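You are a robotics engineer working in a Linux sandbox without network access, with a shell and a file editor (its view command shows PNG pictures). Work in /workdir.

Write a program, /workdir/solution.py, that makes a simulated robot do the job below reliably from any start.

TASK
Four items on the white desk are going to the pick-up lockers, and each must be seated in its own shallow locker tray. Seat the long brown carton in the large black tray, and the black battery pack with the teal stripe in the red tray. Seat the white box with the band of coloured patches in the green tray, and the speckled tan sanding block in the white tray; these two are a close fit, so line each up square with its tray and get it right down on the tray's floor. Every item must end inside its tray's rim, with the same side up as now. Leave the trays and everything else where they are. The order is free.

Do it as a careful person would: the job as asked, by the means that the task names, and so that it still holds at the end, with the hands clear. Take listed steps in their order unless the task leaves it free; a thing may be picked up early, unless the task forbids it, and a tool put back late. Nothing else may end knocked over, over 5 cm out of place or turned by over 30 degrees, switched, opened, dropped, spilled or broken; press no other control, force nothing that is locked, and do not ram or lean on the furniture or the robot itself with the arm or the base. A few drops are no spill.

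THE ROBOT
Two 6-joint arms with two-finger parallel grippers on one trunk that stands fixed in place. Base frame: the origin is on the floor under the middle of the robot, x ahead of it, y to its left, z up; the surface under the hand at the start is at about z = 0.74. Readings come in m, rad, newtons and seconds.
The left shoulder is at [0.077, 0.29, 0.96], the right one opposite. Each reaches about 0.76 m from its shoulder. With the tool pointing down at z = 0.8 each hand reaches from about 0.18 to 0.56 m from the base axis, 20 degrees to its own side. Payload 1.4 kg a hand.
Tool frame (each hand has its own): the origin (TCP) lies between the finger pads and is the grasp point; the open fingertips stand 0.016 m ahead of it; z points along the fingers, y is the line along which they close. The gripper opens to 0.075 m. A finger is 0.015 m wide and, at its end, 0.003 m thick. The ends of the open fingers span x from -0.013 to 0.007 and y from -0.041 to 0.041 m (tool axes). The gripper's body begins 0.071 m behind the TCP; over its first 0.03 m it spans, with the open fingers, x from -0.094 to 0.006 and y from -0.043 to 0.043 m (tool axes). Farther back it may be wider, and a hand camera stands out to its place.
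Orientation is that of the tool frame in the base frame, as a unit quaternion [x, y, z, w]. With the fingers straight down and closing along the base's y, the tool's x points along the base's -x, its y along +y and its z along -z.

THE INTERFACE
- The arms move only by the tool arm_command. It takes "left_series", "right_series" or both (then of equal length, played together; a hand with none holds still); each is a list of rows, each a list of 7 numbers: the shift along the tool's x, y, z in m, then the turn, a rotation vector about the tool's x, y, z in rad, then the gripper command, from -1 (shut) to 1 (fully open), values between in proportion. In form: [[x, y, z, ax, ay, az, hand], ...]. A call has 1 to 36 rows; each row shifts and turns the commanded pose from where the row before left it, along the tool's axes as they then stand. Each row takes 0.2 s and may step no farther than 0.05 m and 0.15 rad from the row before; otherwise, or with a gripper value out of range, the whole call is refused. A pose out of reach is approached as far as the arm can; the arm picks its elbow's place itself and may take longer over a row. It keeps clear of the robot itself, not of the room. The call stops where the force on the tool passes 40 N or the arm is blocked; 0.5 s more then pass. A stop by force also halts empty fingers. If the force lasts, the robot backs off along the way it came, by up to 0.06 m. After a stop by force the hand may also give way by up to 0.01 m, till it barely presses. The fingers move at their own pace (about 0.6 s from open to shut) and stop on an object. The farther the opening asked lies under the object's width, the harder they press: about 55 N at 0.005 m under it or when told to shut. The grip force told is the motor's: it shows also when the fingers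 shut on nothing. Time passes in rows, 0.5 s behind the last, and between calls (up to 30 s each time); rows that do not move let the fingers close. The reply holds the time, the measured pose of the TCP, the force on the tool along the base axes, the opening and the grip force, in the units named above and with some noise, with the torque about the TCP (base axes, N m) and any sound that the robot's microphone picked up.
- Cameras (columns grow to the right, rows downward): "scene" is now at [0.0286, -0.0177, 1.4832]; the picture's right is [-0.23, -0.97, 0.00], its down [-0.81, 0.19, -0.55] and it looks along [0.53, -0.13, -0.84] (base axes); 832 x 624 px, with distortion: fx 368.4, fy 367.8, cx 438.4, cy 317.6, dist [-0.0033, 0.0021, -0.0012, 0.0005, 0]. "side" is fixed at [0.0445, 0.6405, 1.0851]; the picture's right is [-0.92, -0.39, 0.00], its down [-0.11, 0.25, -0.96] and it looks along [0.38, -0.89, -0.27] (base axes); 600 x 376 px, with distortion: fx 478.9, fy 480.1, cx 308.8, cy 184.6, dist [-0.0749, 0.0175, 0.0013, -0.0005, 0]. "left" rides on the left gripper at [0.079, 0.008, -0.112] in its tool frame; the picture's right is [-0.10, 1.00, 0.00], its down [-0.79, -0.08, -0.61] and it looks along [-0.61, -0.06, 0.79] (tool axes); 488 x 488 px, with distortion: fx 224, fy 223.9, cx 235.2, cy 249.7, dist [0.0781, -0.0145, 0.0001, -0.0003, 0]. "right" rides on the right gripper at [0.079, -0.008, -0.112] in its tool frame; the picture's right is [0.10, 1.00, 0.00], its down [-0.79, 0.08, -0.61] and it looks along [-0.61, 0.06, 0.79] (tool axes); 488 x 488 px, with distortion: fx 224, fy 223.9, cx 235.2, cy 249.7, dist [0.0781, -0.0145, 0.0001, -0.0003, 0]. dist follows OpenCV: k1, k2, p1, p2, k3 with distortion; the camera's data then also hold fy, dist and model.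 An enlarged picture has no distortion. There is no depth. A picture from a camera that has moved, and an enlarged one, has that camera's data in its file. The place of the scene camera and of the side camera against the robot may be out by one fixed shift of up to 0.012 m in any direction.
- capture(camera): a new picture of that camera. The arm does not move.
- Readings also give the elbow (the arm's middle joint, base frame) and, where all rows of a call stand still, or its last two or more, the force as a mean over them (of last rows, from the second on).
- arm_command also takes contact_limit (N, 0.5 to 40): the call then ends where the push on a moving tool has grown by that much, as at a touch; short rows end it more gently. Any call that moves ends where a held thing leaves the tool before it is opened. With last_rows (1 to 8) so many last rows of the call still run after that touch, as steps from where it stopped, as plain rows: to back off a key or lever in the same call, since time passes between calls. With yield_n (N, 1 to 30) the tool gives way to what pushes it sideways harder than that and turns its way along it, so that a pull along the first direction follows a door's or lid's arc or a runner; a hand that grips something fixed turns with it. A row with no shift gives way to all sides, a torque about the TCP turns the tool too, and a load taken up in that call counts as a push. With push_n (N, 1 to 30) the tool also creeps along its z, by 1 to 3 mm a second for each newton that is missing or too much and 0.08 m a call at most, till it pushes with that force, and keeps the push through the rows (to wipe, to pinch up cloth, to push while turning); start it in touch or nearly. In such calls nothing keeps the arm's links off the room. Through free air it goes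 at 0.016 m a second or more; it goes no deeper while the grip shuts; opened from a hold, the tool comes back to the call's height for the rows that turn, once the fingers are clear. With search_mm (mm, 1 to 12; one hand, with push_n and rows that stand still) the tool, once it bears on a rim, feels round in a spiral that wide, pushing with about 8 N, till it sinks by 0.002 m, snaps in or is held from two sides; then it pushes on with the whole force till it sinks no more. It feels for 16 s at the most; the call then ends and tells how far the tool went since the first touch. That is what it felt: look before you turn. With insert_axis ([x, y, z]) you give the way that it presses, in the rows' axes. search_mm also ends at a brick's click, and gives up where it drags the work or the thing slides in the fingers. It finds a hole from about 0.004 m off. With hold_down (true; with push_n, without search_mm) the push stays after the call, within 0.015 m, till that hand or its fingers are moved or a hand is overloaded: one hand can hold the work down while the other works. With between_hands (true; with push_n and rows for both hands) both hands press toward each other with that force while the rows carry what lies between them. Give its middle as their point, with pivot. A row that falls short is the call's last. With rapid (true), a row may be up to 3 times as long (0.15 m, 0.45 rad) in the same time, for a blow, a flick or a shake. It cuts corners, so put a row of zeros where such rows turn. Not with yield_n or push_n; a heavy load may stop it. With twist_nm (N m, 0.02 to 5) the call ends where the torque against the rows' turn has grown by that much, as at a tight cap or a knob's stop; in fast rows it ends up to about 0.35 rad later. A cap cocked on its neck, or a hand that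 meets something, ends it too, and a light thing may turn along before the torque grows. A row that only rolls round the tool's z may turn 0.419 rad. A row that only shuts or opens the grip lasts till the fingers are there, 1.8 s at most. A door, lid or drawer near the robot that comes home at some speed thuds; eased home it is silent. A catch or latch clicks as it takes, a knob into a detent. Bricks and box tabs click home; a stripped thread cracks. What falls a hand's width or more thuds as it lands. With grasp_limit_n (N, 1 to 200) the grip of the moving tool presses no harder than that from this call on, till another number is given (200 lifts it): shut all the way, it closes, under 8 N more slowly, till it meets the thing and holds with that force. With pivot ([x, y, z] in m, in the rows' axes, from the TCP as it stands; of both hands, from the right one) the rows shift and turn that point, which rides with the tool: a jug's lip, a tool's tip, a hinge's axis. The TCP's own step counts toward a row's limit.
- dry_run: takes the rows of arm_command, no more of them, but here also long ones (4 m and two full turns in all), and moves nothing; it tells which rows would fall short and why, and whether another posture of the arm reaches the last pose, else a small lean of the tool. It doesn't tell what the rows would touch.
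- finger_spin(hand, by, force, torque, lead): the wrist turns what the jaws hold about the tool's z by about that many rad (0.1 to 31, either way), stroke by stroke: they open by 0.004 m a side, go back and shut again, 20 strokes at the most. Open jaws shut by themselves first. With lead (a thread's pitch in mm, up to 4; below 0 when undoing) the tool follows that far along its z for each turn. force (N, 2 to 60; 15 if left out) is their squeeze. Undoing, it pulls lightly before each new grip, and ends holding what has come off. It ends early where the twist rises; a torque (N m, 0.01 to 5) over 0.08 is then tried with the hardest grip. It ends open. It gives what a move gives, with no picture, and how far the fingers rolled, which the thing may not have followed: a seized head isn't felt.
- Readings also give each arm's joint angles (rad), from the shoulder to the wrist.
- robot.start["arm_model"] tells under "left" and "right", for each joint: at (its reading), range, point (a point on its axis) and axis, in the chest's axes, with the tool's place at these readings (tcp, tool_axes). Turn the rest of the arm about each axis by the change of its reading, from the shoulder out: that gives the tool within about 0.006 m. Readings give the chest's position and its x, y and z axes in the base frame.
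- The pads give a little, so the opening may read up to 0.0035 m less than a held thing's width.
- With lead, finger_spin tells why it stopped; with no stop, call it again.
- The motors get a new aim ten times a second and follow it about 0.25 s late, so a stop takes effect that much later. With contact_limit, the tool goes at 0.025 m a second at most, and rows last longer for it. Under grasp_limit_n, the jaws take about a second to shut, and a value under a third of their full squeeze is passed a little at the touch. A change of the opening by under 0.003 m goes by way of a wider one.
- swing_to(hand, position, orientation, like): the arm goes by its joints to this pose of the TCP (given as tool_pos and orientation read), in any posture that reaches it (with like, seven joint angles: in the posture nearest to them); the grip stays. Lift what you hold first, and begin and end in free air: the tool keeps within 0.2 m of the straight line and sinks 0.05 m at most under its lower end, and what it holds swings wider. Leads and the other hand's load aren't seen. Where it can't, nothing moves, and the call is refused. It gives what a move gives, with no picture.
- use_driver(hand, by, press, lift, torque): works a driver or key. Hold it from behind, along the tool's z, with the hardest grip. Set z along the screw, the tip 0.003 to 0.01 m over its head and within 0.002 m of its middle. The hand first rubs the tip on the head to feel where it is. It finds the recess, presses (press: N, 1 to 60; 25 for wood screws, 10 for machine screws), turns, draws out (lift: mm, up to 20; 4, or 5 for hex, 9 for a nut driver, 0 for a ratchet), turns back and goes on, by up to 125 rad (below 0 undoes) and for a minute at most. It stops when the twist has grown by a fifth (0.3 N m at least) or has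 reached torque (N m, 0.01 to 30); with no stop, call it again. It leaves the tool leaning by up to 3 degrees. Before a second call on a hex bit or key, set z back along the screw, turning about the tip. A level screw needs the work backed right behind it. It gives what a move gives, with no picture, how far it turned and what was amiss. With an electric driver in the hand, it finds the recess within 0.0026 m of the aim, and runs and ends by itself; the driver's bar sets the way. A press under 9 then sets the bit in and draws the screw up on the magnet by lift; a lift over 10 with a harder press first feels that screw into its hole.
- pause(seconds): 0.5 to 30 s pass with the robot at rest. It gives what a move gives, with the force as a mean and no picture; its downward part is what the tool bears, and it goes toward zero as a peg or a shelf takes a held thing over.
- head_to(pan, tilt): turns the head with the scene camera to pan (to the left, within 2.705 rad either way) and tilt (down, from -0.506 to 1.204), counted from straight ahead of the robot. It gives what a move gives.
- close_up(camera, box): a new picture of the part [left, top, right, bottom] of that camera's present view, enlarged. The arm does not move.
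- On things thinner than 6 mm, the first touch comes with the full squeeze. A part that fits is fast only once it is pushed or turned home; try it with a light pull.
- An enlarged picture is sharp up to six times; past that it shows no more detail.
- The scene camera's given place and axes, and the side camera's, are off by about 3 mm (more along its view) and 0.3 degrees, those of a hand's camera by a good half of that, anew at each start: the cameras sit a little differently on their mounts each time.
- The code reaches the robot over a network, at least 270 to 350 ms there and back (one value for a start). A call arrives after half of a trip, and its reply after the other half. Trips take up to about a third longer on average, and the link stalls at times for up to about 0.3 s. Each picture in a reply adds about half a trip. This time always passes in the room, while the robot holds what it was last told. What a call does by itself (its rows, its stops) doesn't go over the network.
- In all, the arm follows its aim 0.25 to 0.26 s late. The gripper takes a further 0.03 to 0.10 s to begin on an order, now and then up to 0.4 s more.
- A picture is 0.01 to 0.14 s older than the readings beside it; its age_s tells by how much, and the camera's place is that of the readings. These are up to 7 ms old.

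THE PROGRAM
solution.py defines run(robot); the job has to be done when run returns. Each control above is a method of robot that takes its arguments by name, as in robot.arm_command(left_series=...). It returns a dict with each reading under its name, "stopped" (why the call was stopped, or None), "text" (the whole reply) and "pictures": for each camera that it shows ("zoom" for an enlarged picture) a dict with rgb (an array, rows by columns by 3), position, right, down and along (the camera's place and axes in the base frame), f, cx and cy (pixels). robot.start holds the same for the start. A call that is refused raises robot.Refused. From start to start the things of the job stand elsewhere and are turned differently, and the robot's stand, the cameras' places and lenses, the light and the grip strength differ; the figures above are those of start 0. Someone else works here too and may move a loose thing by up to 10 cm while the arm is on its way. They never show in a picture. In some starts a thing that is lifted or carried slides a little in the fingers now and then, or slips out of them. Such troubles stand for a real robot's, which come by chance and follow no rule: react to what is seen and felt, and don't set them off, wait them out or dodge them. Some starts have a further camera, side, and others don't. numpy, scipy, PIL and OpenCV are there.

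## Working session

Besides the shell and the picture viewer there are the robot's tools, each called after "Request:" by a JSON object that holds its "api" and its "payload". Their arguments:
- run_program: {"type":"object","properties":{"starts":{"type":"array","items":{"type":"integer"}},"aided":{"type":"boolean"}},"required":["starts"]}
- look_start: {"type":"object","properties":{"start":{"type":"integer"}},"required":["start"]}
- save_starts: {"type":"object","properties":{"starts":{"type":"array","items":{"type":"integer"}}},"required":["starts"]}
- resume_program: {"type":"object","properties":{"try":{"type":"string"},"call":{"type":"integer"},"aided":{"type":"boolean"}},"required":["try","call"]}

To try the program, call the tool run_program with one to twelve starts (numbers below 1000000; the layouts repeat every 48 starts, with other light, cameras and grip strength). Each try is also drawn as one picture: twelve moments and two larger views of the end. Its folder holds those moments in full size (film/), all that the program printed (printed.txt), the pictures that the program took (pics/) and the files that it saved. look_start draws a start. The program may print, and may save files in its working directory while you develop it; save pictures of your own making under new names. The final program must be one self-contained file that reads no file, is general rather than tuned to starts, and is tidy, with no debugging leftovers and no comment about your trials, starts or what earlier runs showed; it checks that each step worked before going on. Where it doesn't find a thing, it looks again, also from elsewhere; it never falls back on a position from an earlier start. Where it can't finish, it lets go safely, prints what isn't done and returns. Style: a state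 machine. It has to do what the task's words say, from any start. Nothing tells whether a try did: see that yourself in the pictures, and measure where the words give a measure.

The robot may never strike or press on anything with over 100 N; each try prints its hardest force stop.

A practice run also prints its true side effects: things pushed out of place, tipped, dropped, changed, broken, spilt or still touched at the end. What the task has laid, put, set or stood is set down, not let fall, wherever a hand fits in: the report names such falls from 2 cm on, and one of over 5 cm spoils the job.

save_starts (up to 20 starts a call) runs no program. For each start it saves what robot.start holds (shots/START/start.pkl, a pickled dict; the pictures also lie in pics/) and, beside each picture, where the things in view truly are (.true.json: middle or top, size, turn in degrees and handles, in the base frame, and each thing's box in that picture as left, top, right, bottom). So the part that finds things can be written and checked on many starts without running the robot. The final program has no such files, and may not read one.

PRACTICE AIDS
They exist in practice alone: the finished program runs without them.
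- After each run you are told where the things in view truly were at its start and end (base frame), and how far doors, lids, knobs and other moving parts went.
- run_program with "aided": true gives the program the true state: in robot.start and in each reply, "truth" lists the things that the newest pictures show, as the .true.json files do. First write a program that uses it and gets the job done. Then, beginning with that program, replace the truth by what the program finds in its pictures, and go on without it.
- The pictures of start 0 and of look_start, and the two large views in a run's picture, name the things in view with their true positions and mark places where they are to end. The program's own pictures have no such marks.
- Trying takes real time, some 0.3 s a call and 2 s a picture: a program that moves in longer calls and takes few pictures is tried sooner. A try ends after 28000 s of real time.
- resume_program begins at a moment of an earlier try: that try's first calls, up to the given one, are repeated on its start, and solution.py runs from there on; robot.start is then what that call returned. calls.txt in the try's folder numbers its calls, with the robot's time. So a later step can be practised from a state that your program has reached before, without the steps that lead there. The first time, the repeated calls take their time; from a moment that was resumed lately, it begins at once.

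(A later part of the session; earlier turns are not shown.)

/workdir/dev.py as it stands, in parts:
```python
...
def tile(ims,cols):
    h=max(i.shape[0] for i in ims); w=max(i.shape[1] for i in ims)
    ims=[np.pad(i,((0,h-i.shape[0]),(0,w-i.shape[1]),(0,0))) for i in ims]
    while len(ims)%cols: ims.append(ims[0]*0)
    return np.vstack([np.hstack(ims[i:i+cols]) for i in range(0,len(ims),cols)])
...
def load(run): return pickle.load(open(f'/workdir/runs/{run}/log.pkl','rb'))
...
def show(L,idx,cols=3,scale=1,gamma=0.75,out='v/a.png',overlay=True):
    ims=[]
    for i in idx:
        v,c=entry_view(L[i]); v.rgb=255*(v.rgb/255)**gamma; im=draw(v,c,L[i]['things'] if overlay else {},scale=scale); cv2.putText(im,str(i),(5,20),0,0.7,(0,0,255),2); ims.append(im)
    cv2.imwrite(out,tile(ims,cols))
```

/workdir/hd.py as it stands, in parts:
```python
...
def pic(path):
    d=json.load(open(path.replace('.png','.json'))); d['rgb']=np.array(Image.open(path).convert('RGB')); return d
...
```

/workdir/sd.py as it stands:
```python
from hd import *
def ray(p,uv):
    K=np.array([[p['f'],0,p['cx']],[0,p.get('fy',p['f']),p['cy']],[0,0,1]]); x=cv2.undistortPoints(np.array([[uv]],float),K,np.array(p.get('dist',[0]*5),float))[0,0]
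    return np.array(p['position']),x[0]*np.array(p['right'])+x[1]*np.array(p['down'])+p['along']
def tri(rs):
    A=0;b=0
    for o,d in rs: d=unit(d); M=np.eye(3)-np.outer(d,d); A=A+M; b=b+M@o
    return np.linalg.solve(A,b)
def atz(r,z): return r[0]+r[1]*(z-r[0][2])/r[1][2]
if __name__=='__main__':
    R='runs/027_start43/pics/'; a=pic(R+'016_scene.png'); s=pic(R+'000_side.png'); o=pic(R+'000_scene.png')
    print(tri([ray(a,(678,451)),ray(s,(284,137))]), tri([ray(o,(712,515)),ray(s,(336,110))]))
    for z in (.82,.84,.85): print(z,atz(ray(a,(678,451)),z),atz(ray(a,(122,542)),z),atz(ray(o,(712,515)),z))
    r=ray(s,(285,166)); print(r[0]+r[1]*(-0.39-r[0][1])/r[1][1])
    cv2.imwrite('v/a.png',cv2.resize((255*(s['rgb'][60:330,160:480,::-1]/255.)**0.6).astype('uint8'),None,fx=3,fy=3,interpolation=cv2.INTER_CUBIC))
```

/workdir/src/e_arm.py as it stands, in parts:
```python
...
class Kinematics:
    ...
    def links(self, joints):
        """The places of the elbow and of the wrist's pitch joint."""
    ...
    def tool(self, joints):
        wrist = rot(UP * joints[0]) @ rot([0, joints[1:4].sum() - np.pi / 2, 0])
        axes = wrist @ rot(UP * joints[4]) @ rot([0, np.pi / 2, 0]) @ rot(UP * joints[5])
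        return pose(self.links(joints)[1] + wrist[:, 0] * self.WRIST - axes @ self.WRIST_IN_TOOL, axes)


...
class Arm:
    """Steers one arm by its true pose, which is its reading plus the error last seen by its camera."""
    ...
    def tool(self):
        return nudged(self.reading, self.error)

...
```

```bash
cd /workdir && grep -v "^        mv\|^      lag" runs/030_start43/out.txt | cut -c1-220 | awk '/approach carton/{f=1} f||/heading|search#|survey|plan/' | head -120
```

```text
   heading -45.0 [322. 252.]
[11 t=22] survey 
   search#0 gray:0.70 reay:0.66 blay:0.35 caon:0.74 bary:0.83 sack:0.68 whay:0.70 whox:0.68
   plan white box right lean 5 along 0 z 36 skew 0 spare 164 cost 1.6 
   plan white box right lean 5 along 0 z 36 skew 0 spare 159 cost 1.7 
[54 t=101] survey 
   search#7 caon:0.75 bary:0.82 sack:0.69 whox:0.60 gray:0.69 reay:0.66 blay:0.34 whay:0.70
   plan white box right lean 5 along 0 z 42 skew 0 spare 212 cost 2.7 
[68 t=136] survey 
   search#9 caon:0.75 bary:0.82 sack:0.70 whox:0.61 gray:0.69 reay:0.66 blay:0.34 whay:0.70
   plan white box right lean 5 along 0 z 42 skew 0 spare 213 cost 2.7 
   plan white box right lean 5 along 0 z 42 skew 0 spare 210 cost 2.8 
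[135 t=239] survey 
   search#22 caon:0.67 bary:0.82 sack:0.71 whox:0.76 gray:0.66 reay:0.66 blay:0.34 whay:0.70
   plan sanding block right lean 30 along 0 z 33 skew 0 spare 51 cost 3.3 
   plan sanding block right lean 30 along 0 z 33 skew 0 spare 48 cost 3.3 
[154 t=282] survey 
   search#25 caon:0.72 bary:0.83 sack:0.55(MOVED 88) whox:0.76 gray:0.67 reay:0.66 blay:0.34 whay:0.70
   plan sanding block right lean 15 along 0 z 33 skew 0 spare 95 cost 2.2 
   plan sanding block right lean 15 along 0 z 33 skew 0 spare 97 cost 2.2 
[232 t=399] survey 
   search#41 caon:0.68 bary:0.82 sack:0.62 whox:0.75 gray:0.66 reay:0.65 blay:0.33 whay:0.71
   plan carton right lean 0 along 0 z 35 skew 0 spare 259 cost 27.4 
[236 t=412] approach carton
   look#42 q=0.57 err [-12.5  13.6   4.3]mm [0.9 1.  1.1]d caon:0.77/60 whox:0.64/50 gray:0.67/61 reay:0.67/27 blay:0.33/85
   plan carton right lean 0 along 0 z 41 skew 0 spare 265 cost 28.1 
[243 t=434] descend carton
   look#43 q=0.64 err [-12.8  12.9   4.6]mm [1.2 1.1 1. ]d caon:0.79/60 whox:0.76/24 gray:0.73/52 blay:0.43/62
   look#44 q=0.59 err [-12.7  13.2   4.5]mm [1.  1.4 1.1]d caon:0.69/33 whox:0.75/13 gray:0.75/38 blay:0.39/42
[249 t=442] grasp carton
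   width 0.057 16.4
[251 t=447] lift carton
   look#45 q=0.60 err [-11.9  13.1   3.8]mm [1.4 1.4 1.1]d whox:0.75/16 gray:0.71/47 blay:0.49/50
[254 t=450] route carton
   look#46 q=0.48 err [-9.4 16.3  0.8]mm [1.  1.  0.8]d whox:0.70/9 gray:0.71/37 blay:0.30/46
   look#47 q=0.34 err [-8.7 17.   0.5]mm [1.  0.5 0.7]d gray:0.69/24 blay:0.21/57
   look#48 q=0.26 err [-8.7 17.   0.5]mm [1.  0.5 0.7]d blay:0.28/52
[268 t=468] align carton
   look#49 q=0.24 err [-8.7 17.   0.5]mm [1.  0.5 0.7]d blay:0.27/50
   look#50 q=0.21 err [-8.7 17.   0.5]mm [1.  0.5 0.7]d blay:0.23/43
   goal [ 9. 12.  4.] [ 0.  0. -4.]
[276 t=476] lower carton
   look#51 q=0.26 err [-8.7 17.   0.5]mm [1.  0.5 0.7]d blay:0.31/29
[279 t=481] release carton
[285 t=491] inspect carton
   look#52 q=0.53 err [-12.4  20.5   1.3]mm [ 1.3 -0.5  0.8]d caon:0.73/59 reay:0.63/44 blay:0.37/81
[288 t=493] survey 
   search#53 caon:0.66 bary:0.82 sack:0.61 whox:0.76 gray:0.65 reay:0.64 whay:0.71
   search#54 caon:0.51 bary:0.62 sack:0.53 whox:0.65 gray:0.55 reay:0.56 whay:0.58
   search#55 caon:0.40 bary:0.64 sack:0.49 whox:0.58 gray:0.47 reay:0.56 whay:0.57
   seated ['sanding block', 'white box'] unseen ['black tray'] hard set()
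[298 t=514] search_by_hand carton
   look#56 q=0.68 err [-13.3  14.3   2.8]mm [1.1 0.7 0.9]d caon:0.65/89 bary:0.70/23 sack:0.62/10 whox:0.69/63 gray:0.68/74 reay:0.70/110 whay:0.70/50
   search#57 caon:0.65 bary:0.71 sack:0.62 whox:0.69 gray:0.69 reay:0.71 whay:0.69
   look#58 q=0.69 err [-15.2   6.8  -0.2]mm [ 0.5 -2.4  2.2]d caon:0.61/41 bary:0.75/18 sack:0.79/47 whox:0.76/77 gray:0.66/79 reay:0.69/63 whay:0.67/99
   search#59 caon:0.60 bary:0.73 sack:0.79 whox:0.75 gray:0.64 reay:0.67 whay:0.69
   look#60 q=0.65 err [-13.2  18.1   1.6]mm [1.2 1.6 1. ]d caon:0.68/51 bary:0.68/64 gray:0.58/9 reay:0.66/121
   search#61 caon:0.68 bary:0.69 sack:0.00 whox:0.00 gray:0.58 reay:0.66 whay:0.00
[319 t=584] choose 
   plan battery right lean 25 along -8 z 36 skew 0 spare 50 cost 3.3 
[319 t=584] approach battery
   STOPPED 321 stopped in row 14 (right hand): the arm was blocked; the commanded pose is now the measured one t: 597.1
left_tool_pos: [0.2238, 0.3013, 1.065]
left_orientation: [-0.003, 0.921, 0.005, 0.388]
left_wrist_force: [-1.1, 0.0, 1.2]
left_ft_torque: [-0.03, 0.02, 0.03]
left_grip_width: 0.075
left_grip_force: 0.0
left_joint angles: [0.003, -0.901, 0.0, 2.121, 1.122, 1.585, 0.003]
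left_elbow: [-0.1271,
[321 t=597] recover battery
[322 t=598] withdraw battery
[331 t=609] survey 
   search#62 caon:0.65 bary:0.83 sack:0.63 whox:0.75 gray:0.64 reay:0.65 whay:0.72
   search#63 caon:0.51 bary:0.64 sack:0.52 whox:0.64 gray:0.52 reay:0.57 whay:0.60
   search#64 caon:0.40 bary:0.64 sack:0.50 whox:0.57 gray:0.50 reay:0.57 whay:0.60
   seated ['sanding block', 'white box'] unseen ['black tray'] hard set()
[343 t=632] search_by_hand battery
   look#65 q=0.67 err [-14.3  13.4   2.1]mm [1.1 0.5 0.9]d caon:0.57/61 bary:0.76/36 sack:0.63/12 whox:0.68/63 gray:0.67/71 reay:0.72/101 whay:0.72/47
   search#66 caon:0.59 bary:0.76 sack:0.64 whox:0.68 gray:0.66 reay:0.72 whay:0.73
   look#67 q=0.66 err [-14.9   7.    0.6]mm [ 0.7 -2.3  2.4]d caon:0.48/50 bary:0.75/23 sack:0.70/36 whox:0.74/77 gray:0.70/79 reay:0.63/49 whay:0.66/95
   search#68 caon:0.53 bary:0.76 sack:0.67 whox:0.74 gray:0.69 reay:0.61 whay:0.68
   look#69 q=0.65 err [-13.9  17.7   1.3]mm [1.2 1.2 1.1]d caon:0.66/50 bary:0.68/60 gray:0.46/11 reay:0.66/121
   search#70 caon:0.65 bary:0.69 sack:0.00 whox:0.74 gray:0.48 reay:0.66 whay:0.00
[364 t=701] choose 
   plan battery right lean 25 along -8 z 36 skew 0 spare 47 cost 3.9 
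[364 t=701] approach battery
   STOPPED 366 stopped in row 16 (right hand): the arm was blocked; the commanded pose is now the measured one t: 714.6
left_tool_pos: [0.2237, 0.3015, 1.0655]
left_orientation: [-0.005, 0.921, 0.004, 0.389]
left_wrist_force: [0.0, 0.5, -0.8]
left_ft_torque: [0.01, -0.03, 0.01]
left_grip_width: 0.075
left_grip_force: 0.1
left_joint angles: [-0.002, -0.902, 0.0, 2.121, 1.124, 1.58, 0.005]
left_elbow: [-0.1271
[366 t=715] recover battery
[367 t=716] withdraw battery
[373 t=723] survey 
   search#71 caon:0.65 bary:0.81 sack:0.61 whox:0.77 gray:0.66 reay:0.63 whay:0.71
   search#72 caon:0.53 bary:0.63 sack:0.57 whox:0.67 gray:0.53 reay:0.58 whay:0.60
   search#73 caon:0.38 bary:0.66 sack:0.48 whox:0.55 gray:0.48 reay:0.57 whay:0.58
   seated ['sanding block', 'white box'] unseen ['black tray'] hard set()
[385 t=745] search_by_hand battery
   look#74 q=0.66 err [-14.7  13.7   1.9]mm [1.1 0.4 0.8]d caon:0.59/65 bary:0.65/21 sack:0.57/9 whox:0.68/63 gray:0.69/71 reay:0.69/114 whay:0.69/48
   search#75 caon:0.60 bary:0.65 sack:0.57 whox:0.69 gray:0.69 reay:0.68 whay:0.70
   look#76 q=0.66 err [-15.    6.5  -0.4]mm [ 0.6 -2.2  2.3]d caon:0.50/51 bary:0.74/26 sack:0.71/36 whox:0.73/76 gray:0.69/79 reay:0.61/48 whay:0.69/98
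   search#77 caon:0.50 bary:0.75 sack:0.70 whox:0.73 gray:0.69 reay:0.62 whay:0.69
   look#78 q=0.65 err [-16.2  16.6   0.1]mm [1.3 0.6 1.2]d caon:0.70/51 bary:0.68/58 gray:0.50/13 reay:0.65/121
   search#79 caon:0.68 bary:0.68 sack:0.00 whox:0.76 gray:0.50 reay:0.65 whay:0.00
[407 t=816] choose 
   plan battery right lean 30 along -8 z 36 skew 0 spare 51 cost 4.6 
[407 t=816] approach battery
   STOPPED 409 stopped in row 15 (right hand): the force on the tool passed its limit at 40 N (the readings are from after the stop); the commanded pose is now the measured one t: 829.5
left_tool_pos: [0.2258, 0.3003, 1.0591]
left_orientation: [-0.003, 0.923, 0.003, 0.386]
left_wrist_force: [0.4, -1.9, 0.6]
left_ft_torque: [0.0, 0.03, 0.05]
left_grip_width: 0.075
left_grip_force: 0.0
```

View /workdir/runs/030_start43/film.png

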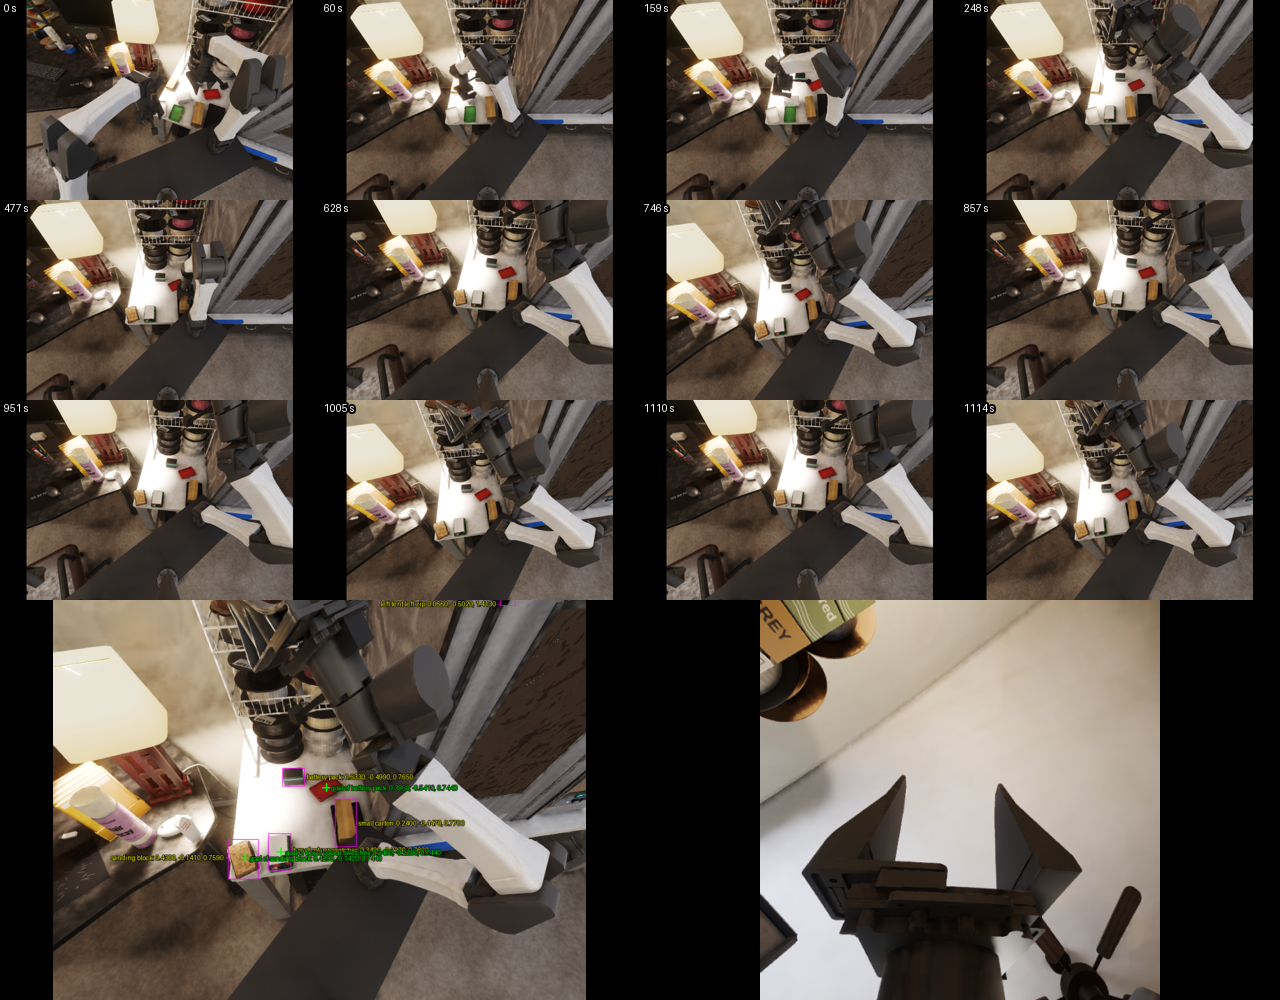

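```bash
cd /workdir && export OMP_NUM_THREADS=1 OPENBLAS_NUM_THREADS=1 && sed -n 1,62p runs/030_start43/out.txt | cut -c1-200; grep -n -A14 "STOPPED 321" runs/030_start43/out.txt | cut -c1-200 | tail -6; grep -n "STOPPED\|^\[.*\(recover\|choose\|search_by\)\|END\|unseen \['" runs/030_start91/out.txt | cut -c1-150; grep END runs/030_start43/out.txt; ls runs/030_start43/film; sed -n 318,324p runs/030_start43/calls.txt
```

```text
[0 t=0] find_desk 
        mv 32 [-45.2 344.7 113.4] miss [-1.4  0.6  1.6]mm [ 0.5 -0.8  0.3]d sag [0. 0. 0. 0. 0. 0.] F [1.6, -1.2, 1.4]
        mv 16 [-95.1  52.2  83.7] miss [-0.8 -0.2  1.3]mm [-0.1 -0.4  0.1]d sag [0. 0. 0. 0. 0. 0.] F [-0.1, -1.6, 2.3]
   heading -45.0 [322. 252.]
[11 t=22] survey 
        mv 23 [ 52.3   0.2 350.7] miss [ 9.4  1.  -5.2]mm [0.1 1.1 0.3]d sag [ 0.   0.   0.1 -0.   0.   0.1] F [0.5, -1.0, 1.0]
   search#0 gray:0.70 reay:0.66 blay:0.35 caon:0.74 bary:0.83 sack:0.68 whay:0.70 whox:0.68
   seated [] unseen [] hard set()
[15 t=31] choose 
   plan white box right lean 5 along 0 z 36 skew 0 spare 164 cost 1.6 
[15 t=31] approach white box
        mv 40 [ 140.7  -16.9 -560.8] miss [ 1.8  1.7 -0.7]mm [-0.3  0.2 -0.4]d sag [-0.1  0.   0.1 -0.   0.   0.1] F [-3.2, 0.9, -0.2]
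   look#1 q=0.60 err [-12.2   7.9   4.4]mm [-0.1  1.5  0.7]d gray:0.58/90 caon:0.62/60 sack:0.76/27 whay:0.61/95 whox:0.59/62
      lag [-0.  -0.2 -2.3] F [-3.2, 0.9, -0.2] w 0.075
        mv 1 [ 9.7 -9.5 -3.7] miss [ 0.8  0.3 -2.5]mm [-0.1  0.1  0.5]d sag [-0.1  0.   0.2 -0.3  0.3 -0.7] F [-2.9, 1.1, 0.4]
   plan white box right lean 5 along 0 z 36 skew 0 spare 159 cost 1.7 
[21 t=56] descend white box
        mv 6 [ -0.8  -0.3 -32.5] miss [ 1.6 -1.1 -1.3]mm [ 0.3 -0.1 -0. ]d sag [-0.2  0.   0.2 -0.3  0.4 -0.7] F [-0.4, -0.4, 1.5]
   look#2 q=0.58 err [-12.3   8.    4.1]mm [-0.   1.6  0.9]d gray:0.59/54 caon:0.53/38 sack:0.70/14 whay:0.59/45 whox:0.62/62
      lag [-4.   0.4 -5.1] F [-0.4, -0.4, 1.5] w 0.075
        mv 1 [-1.2  0.8  1.6] miss [-1.7  0.1 -2.4]mm [0.3 0.4 0.3]d sag [-0.2  0.   0.4 -0.3  0.4 -0.4] F [1.1, 0.5, -1.2]
        mv 1 [ 1.7 -0.1  2.4] miss [-1.   0.7 -0.1]mm [0.3 0.3 0. ]d sag [-0.1 -0.3  0.4 -0.3  0.1  0.1] F [-1.0, 0.0, -1.9]
        mv 7 [  1.   -0.7 -39.9] miss [-0.2  0.1 -0.7]mm [ 0.2  0.1 -0.2]d sag [-0.  -0.3  0.4 -0.3 -0.2  0.1] F [-0.3, -0.6, 1.7]
   look#3 q=0.61 err [-11.9   6.7   3.7]mm [-0.   1.4  0.7]d caon:0.49/19 whox:0.71/50
      lag [-3.7 -0.3 -3.8] F [-0.3, -0.6, 1.7] w 0.075
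[33 t=72] grasp white box
   width 0.0589 26.2
[35 t=76] lift white box
        mv 3 [ 0.  0. 22.] miss [-2.4 -0.2 -3.1]mm [-0.1  0.3  0. ]d sag [-0.  -0.3  0.4 -0.3 -0.2  0.1] F [1.0, 0.2, -2.9]
   look#4 q=0.51 err [-11.5   5.9   3.7]mm [-0.1  1.4  0.5]d gray:0.57/35 caon:0.53/31 sack:0.47/8
      lag [5.1 0.6 9.3] F [1.0, 0.2, -2.9] w 0.0589 hold [-0.9  0.6 41.6] d [0.  0.6 7.2]mm [-0.6  5.  -0.1]d
[38 t=79] route white box
        mv 4 [ 0.   0.  30.1] miss [-0.7  0.1 -0.7]mm [ 0. -0.  0.]d sag [-0.  -0.5 -0.1  0.1 -0.2  0.1] F [1.0, 0.2, -3.0]
        mv 4 [-12.6  14.    0.1] miss [ 0.9 -0.4  1.1]mm [-0.1 -0.2  0.1]d sag [-0.  -0.5 -0.4  0.3 -0.2  0.1] F [2.3, -0.4, -2.3]
   look#5 q=0.57 err [-12.4   5.8   6.2]mm [-0.7  2.   0.5]d gray:0.60/60 caon:0.55/18 sack:0.66/15
      lag [2.1 0.7 6.5] F [2.3, -0.4, -2.3] w 0.0589 hold [-0.4  0.5 44.5] d [ 0.6 -0.1  2.9]mm [0.1 1.5 0. ]d
        mv 4 [-13.2  15.   -4.2] miss [1.3 0.1 3.3]mm [-0.3 -0.4 -0.3]d sag [ 0.  -0.5 -0.3  0.3 -0.2  0.2] F [1.5, -0.2, -0.9]
   look#6 q=0.58 err [-12.    6.7   5.9]mm [-0.8  2.4  1.1]d gray:0.63/78 caon:0.54/12 sack:0.50/28 whay:0.62/53
      lag [1.2 0.4 3.6] F [1.5, -0.2, -0.9] w 0.0 hold [-0.4  0.5 44.5] d [ 0. -0. -0.]mm [0. 0. 0.]d
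[48 t=92] recover white box
[48 t=92] withdraw white box
        mv 3 [ 0.   0.  25.6] miss [ 1.8 -0.3  2.2]mm [-0.2 -0.3 -0. ]d sag [ 0.  -0.5 -0.1  0.1 -0.2  0.2] F [0.0, -0.1, -2.1]
[54 t=101] survey 
        mv 39 [-136.4   -3.9  570.1] miss [-5.1 -0.4  1.8]mm [ 0.4 -0.5 -0. ]d sag [ 0.  -0.5 -0.1  0.1 -0.1  0.2] F [0.1, -1.2, 1.2]
   search#7 caon:0.75 bary:0.82 sack:0.69 whox:0.60 gray:0.69 reay:0.66 blay:0.34 whay:0.70
   seated [] unseen [] hard set()
[58 t=112] choose 
   plan white box right lean 5 along 0 z 42 skew 0 spare 212 cost 2.7 
[58 t=112] approach white box
        mv 38 [ 136.3    6.7 -557.3] miss [ 1.6 -3.1  1.9]mm [-0.1 -0.6 -0.7]d sag [-0.2 -0.5 -0.1 -0.  -0.1  0.2] F [-3.3, -1.0, 0.7]
   look#8 q=0.54 err [-12.8   8.4   4.5]mm [-0.8  2.7  0.8]d caon:0.62/12 sack:0.74/26 whox:0.24/60 gray:0.63/87 whay:0.64/55 MISSING {'white box'}
      lag [ 2.1  2.5 -0.6] F [-3.3, -1.0, 0.7] w 0.075
[62 t=128] withdraw white box
        mv 2 [ 0.  0. 10.] miss [1.6 0.4 0.8]mm [-0.   0.   0.1]d sag [ 0.3 -0.3 -0.1 -0.  -0.1 -0.1] F [0.6, -0.1, -2.3]
[68 t=136] survey 
        mv 38 [-134.7   -3.7  542.5] miss [-5.6 -0.1  2.4]mm [-0.2 -0.8  0.2]d sag [ 0.3 -0.4 -0.1 -0.  -0.1 -0.1] F [-0.6, -0.7, 1.1]
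   search#9 caon:0.75 bary:0.82 sack:0.70 whox:0.61 gray:0.69 reay:0.66 blay:0.34 whay:0.70
   seated [] unseen [] hard {'white box'}
[72 t=147] choose 
   plan white box right lean 5 along 0 z 42 skew 0 spare 213 cost 2.7 
[72 t=147] approach white box
        mv 38 [ 137.4    4.6 -556.4] miss [ 3.7 -0.1  2.6]mm [-0.5 -0.4  0.7]d sag [ 0.6 -0.4 -0.1 -0.  -0.4 -0.2] F [-2.4, -0.8, 0.3]
295-[321 t=597] recover battery
296-[322 t=598] withdraw battery
297-        mv 2 [ 0.  0. 10.] miss [-5.9  2.7 -7.2]mm [0.8 1.6 0. ]d sag [-0.2  0.2  0.4 -0.3 -0.2 -0.1] F [-6.6, 3.8, -1.2]
298-        mv 1 [ 5.9 -2.7  7.2] miss [-6.9  3.6 -4.7]mm [ 1.   2.1 -0. ]d sag [-0.1  0.2 -0.6 -0.4 -0.2 -0.1] F [-0.6, 0.8, -1.6]
299-[331 t=609] survey 
300-        mv 49 [-255.6  214.9  503.9] miss [-9.1 -3.1 13.9]mm [ 0.8 -2.2 -0.1]d sag [-0.1 -0.2 -0.6 -2.6 -0.2 -0.1] F [-0.1, 0.5, -1.6]
9:[14 t=30] choose 
74:[81 t=140] choose 
150:[165 t=266] choose 
203:[215 t=351] choose 
206:   STOPPED 217 stopped in row 15 (right hand): the arm was blocked; the commanded pose is now the measured one t: 368.0
215:[217 t=368] recover battery
222:[230 t=392] choose 
225:[235 t=414] recover battery
232:[247 t=436] choose 
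235:   STOPPED 249 stopped in row 15 (right hand): the arm was blocked; the commanded pose is now the measured one t: 454.3
244:[249 t=454] recover battery
252:   seated ['sanding block', 'white box'] unseen ['black tray'] hard set()
253:[267 t=486] search_by_hand battery
269:[290 t=558] choose 
272:   STOPPED 292 stopped in row 16 (right hand): the arm was blocked (forearm on something outside); the commanded pose is now the measured one t: 5
281:[292 t=573] recover battery
289:   seated ['sanding block', 'white box'] unseen ['black tray'] hard set()
290:[311 t=605] search_by_hand battery
306:[333 t=675] choose 
309:   STOPPED 335 stopped in row 15 (right hand): the arm was blocked; the commanded pose is now the measured one t: 688.9
318:[335 t=689] recover battery
326:   seated ['sanding block', 'white box'] unseen ['black tray'] hard set()
327:[354 t=721] search_by_hand battery
343:[376 t=791] choose 
346:   STOPPED 378 stopped in row 15 (right hand): the force on the tool passed its limit at 40 N (the readings are from after the stop); the commande
355:[378 t=804] recover battery
363:   seated ['sanding block', 'white box'] unseen ['black tray'] hard set()
364:[397 t=836] choose 
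367:[402 t=856] recover battery
375:   seated ['sanding block', 'white box'] unseen ['black tray'] hard set()
376:[421 t=888] choose 
379:   STOPPED 423 stopped in row 16 (right hand): the arm was blocked (forearm on something outside); the commanded pose is now the measured one t: 9
388:[423 t=904] recover battery
396:   seated ['sanding block', 'white box'] unseen ['black tray'] hard set()
397:[442 t=936] choose 
398:END calls 442 t 935.6 cpu 119.135348808
END calls 545 t 1112.6 cpu 132.024176349
00_0s.png
01_60s.png
02_159s.png
03_248s.png
04_477s.png
05_628s.png
06_746s.png
07_857s.png
08_951s.png
09_1005s.png
10_1110s.png
11_1114s.png
318 582.4 s arm_command
319 583.7 s pause
320 593.4 s arm_command
321 597.1 s arm_command
322 598.4 s pause
323 599.4 s arm_command
324 600.7 s pause
```

```bash
cd /workdir && export OMP_NUM_THREADS=1 OPENBLAS_NUM_THREADS=1 && python - <<'E'
from dev import *
L=load('030_start43')
show(L,[0,53,46,48,50,52],cols=3,gamma=0.55)
print([L[i]['pic']['rgb'].shape for i in (0,46)])
r=type('R',(),{})(); r.start=pickle.load(open('shots/43/start.pkl','rb')); arm=Arm(r,'right')
M=pickle.load(open('runs/030_start43/moves.pkl','rb'))
for m in M:
    if 590<m['t']<612 or 710<m['t']<725 or 825<m['t']<840: print(m['t'],m['q0'],m['q1'],arm.kinematics.tool(m['q0'])[:3,3],arm.kinematics.links(m['q0']))
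E
```

```text
[(627, 832, 3), (488, 488, 3)]
604.6 [-0.4768  0.828   0.96    1.0324  0.3749 -1.0857] [-0.4777  0.8337  0.9324  1.0853  0.3758 -1.0865] [ 0.5368 -0.5185  0.9073] (array([ 0.2505, -0.3984,  1.1387]), array([ 0.4746, -0.5142,  1.1444]))
607.0 [-0.4777  0.8337  0.9324  1.0853  0.3758 -1.0865] [-0.4765  0.8412  0.907   1.1127  0.3738 -1.0848] [ 0.5309 -0.5158  0.9101] (array([ 0.2513, -0.3991,  1.1375]), array([ 0.4751, -0.5149,  1.1489]))
720.8 [-0.4715  0.7653  1.074   1.0183  0.3545 -1.0352] [-0.4703  0.7635  1.045   1.0587  0.3527 -1.0335] [ 0.517  -0.508   0.9036] (array([ 0.2408, -0.3922,  1.1505]), array([ 0.4654, -0.5067,  1.1433]))
835.8 [-0.4754  0.7556  1.0924  0.9955  0.4095 -1.0493] [-0.4742  0.7535  1.0696  1.0248  0.4109 -1.0509] [ 0.5217 -0.5025  0.9053] (array([ 0.2387, -0.392 ,  1.1522]), array([ 0.4629, -0.5074,  1.1429]))
```

View /workdir/v/a.png

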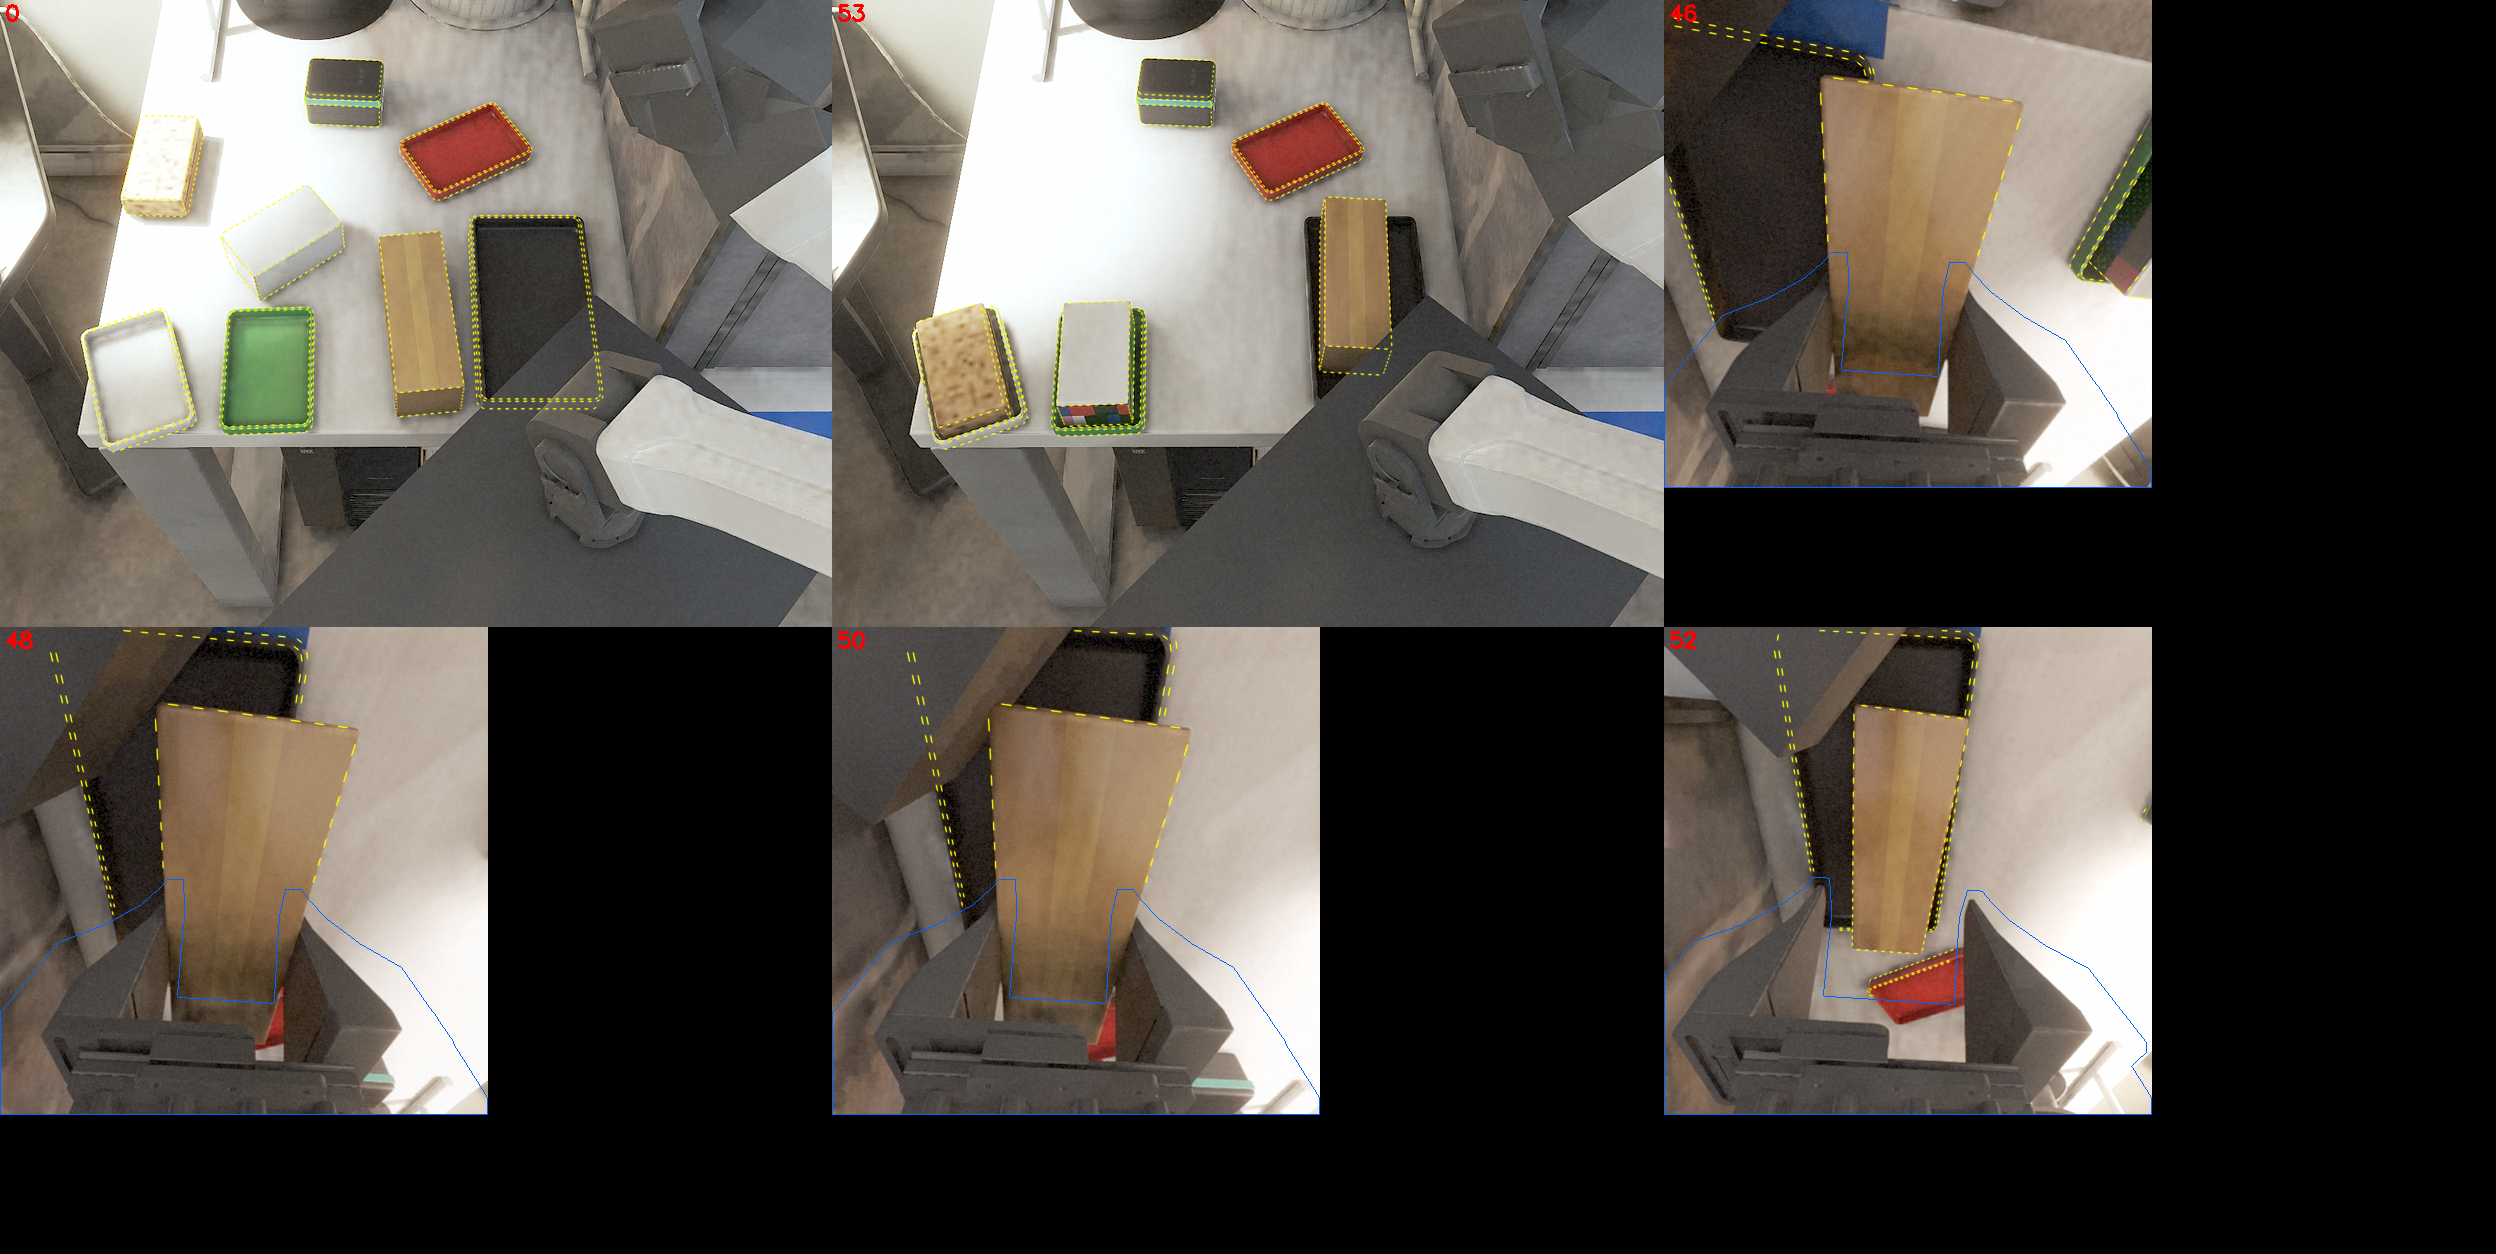

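```bash
cd /workdir && export OMP_NUM_THREADS=1 OPENBLAS_NUM_THREADS=1 && python - <<'E'
from sd import *
fs=['shots/0/pics/000_scene.png','runs/027_start43/pics/016_scene.png','runs/027_start43/pics/000_side.png','shots/0/pics/000_side.png','runs/027_start45/pics/010_scene.png','shots/43/pics/000_right.png']
ims=[]
for f in fs:
    if os.path.exists(f): im=pic(f)['rgb'][:,:,::-1]; ims.append((255*(im/255.)**0.75).astype('uint8')); print(f,im.shape,pic(f)['position'])
cv2.imwrite('v/a.png',tile(ims,2))
E
ls shots/*/pics/000_side.png | tr '\n' ' '
```

```text
shots/0/pics/000_scene.png (624, 832, 3) [0.0286, -0.0177, 1.4832]
runs/027_start43/pics/016_scene.png (624, 832, 3) [0.0329, -0.0119, 1.4867]
runs/027_start43/pics/000_side.png (376, 600, 3) [0.939, 0.1277, 1.2394]
shots/0/pics/000_side.png (376, 600, 3) [0.0445, 0.6405, 1.0851]
shots/43/pics/000_right.png (488, 488, 3) [0.2386, -0.3612, 1.0926]
shots/0/pics/000_side.png shots/1/pics/000_side.png shots/10/pics/000_side.png shots/11/pics/000_side.png shots/12/pics/000_side.png shots/13/pics/000_side.png shots/14/pics/000_side.png shots/15/pics/000_side.png shots/16/pics/000_side.png shots/17/pics/000_side.png shots/18/pics/000_side.png shots/19/pics/000_side.png shots/2/pics/000_side.png shots/3/pics/000_side.png shots/4/pics/000_side.png shots/43/pics/000_side.png shots/5/pics/000_side.png shots/6/pics/000_side.png shots/7/pics/000_side.png shots/8/pics/000_side.png shots/9/pics/000_side.png 
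```

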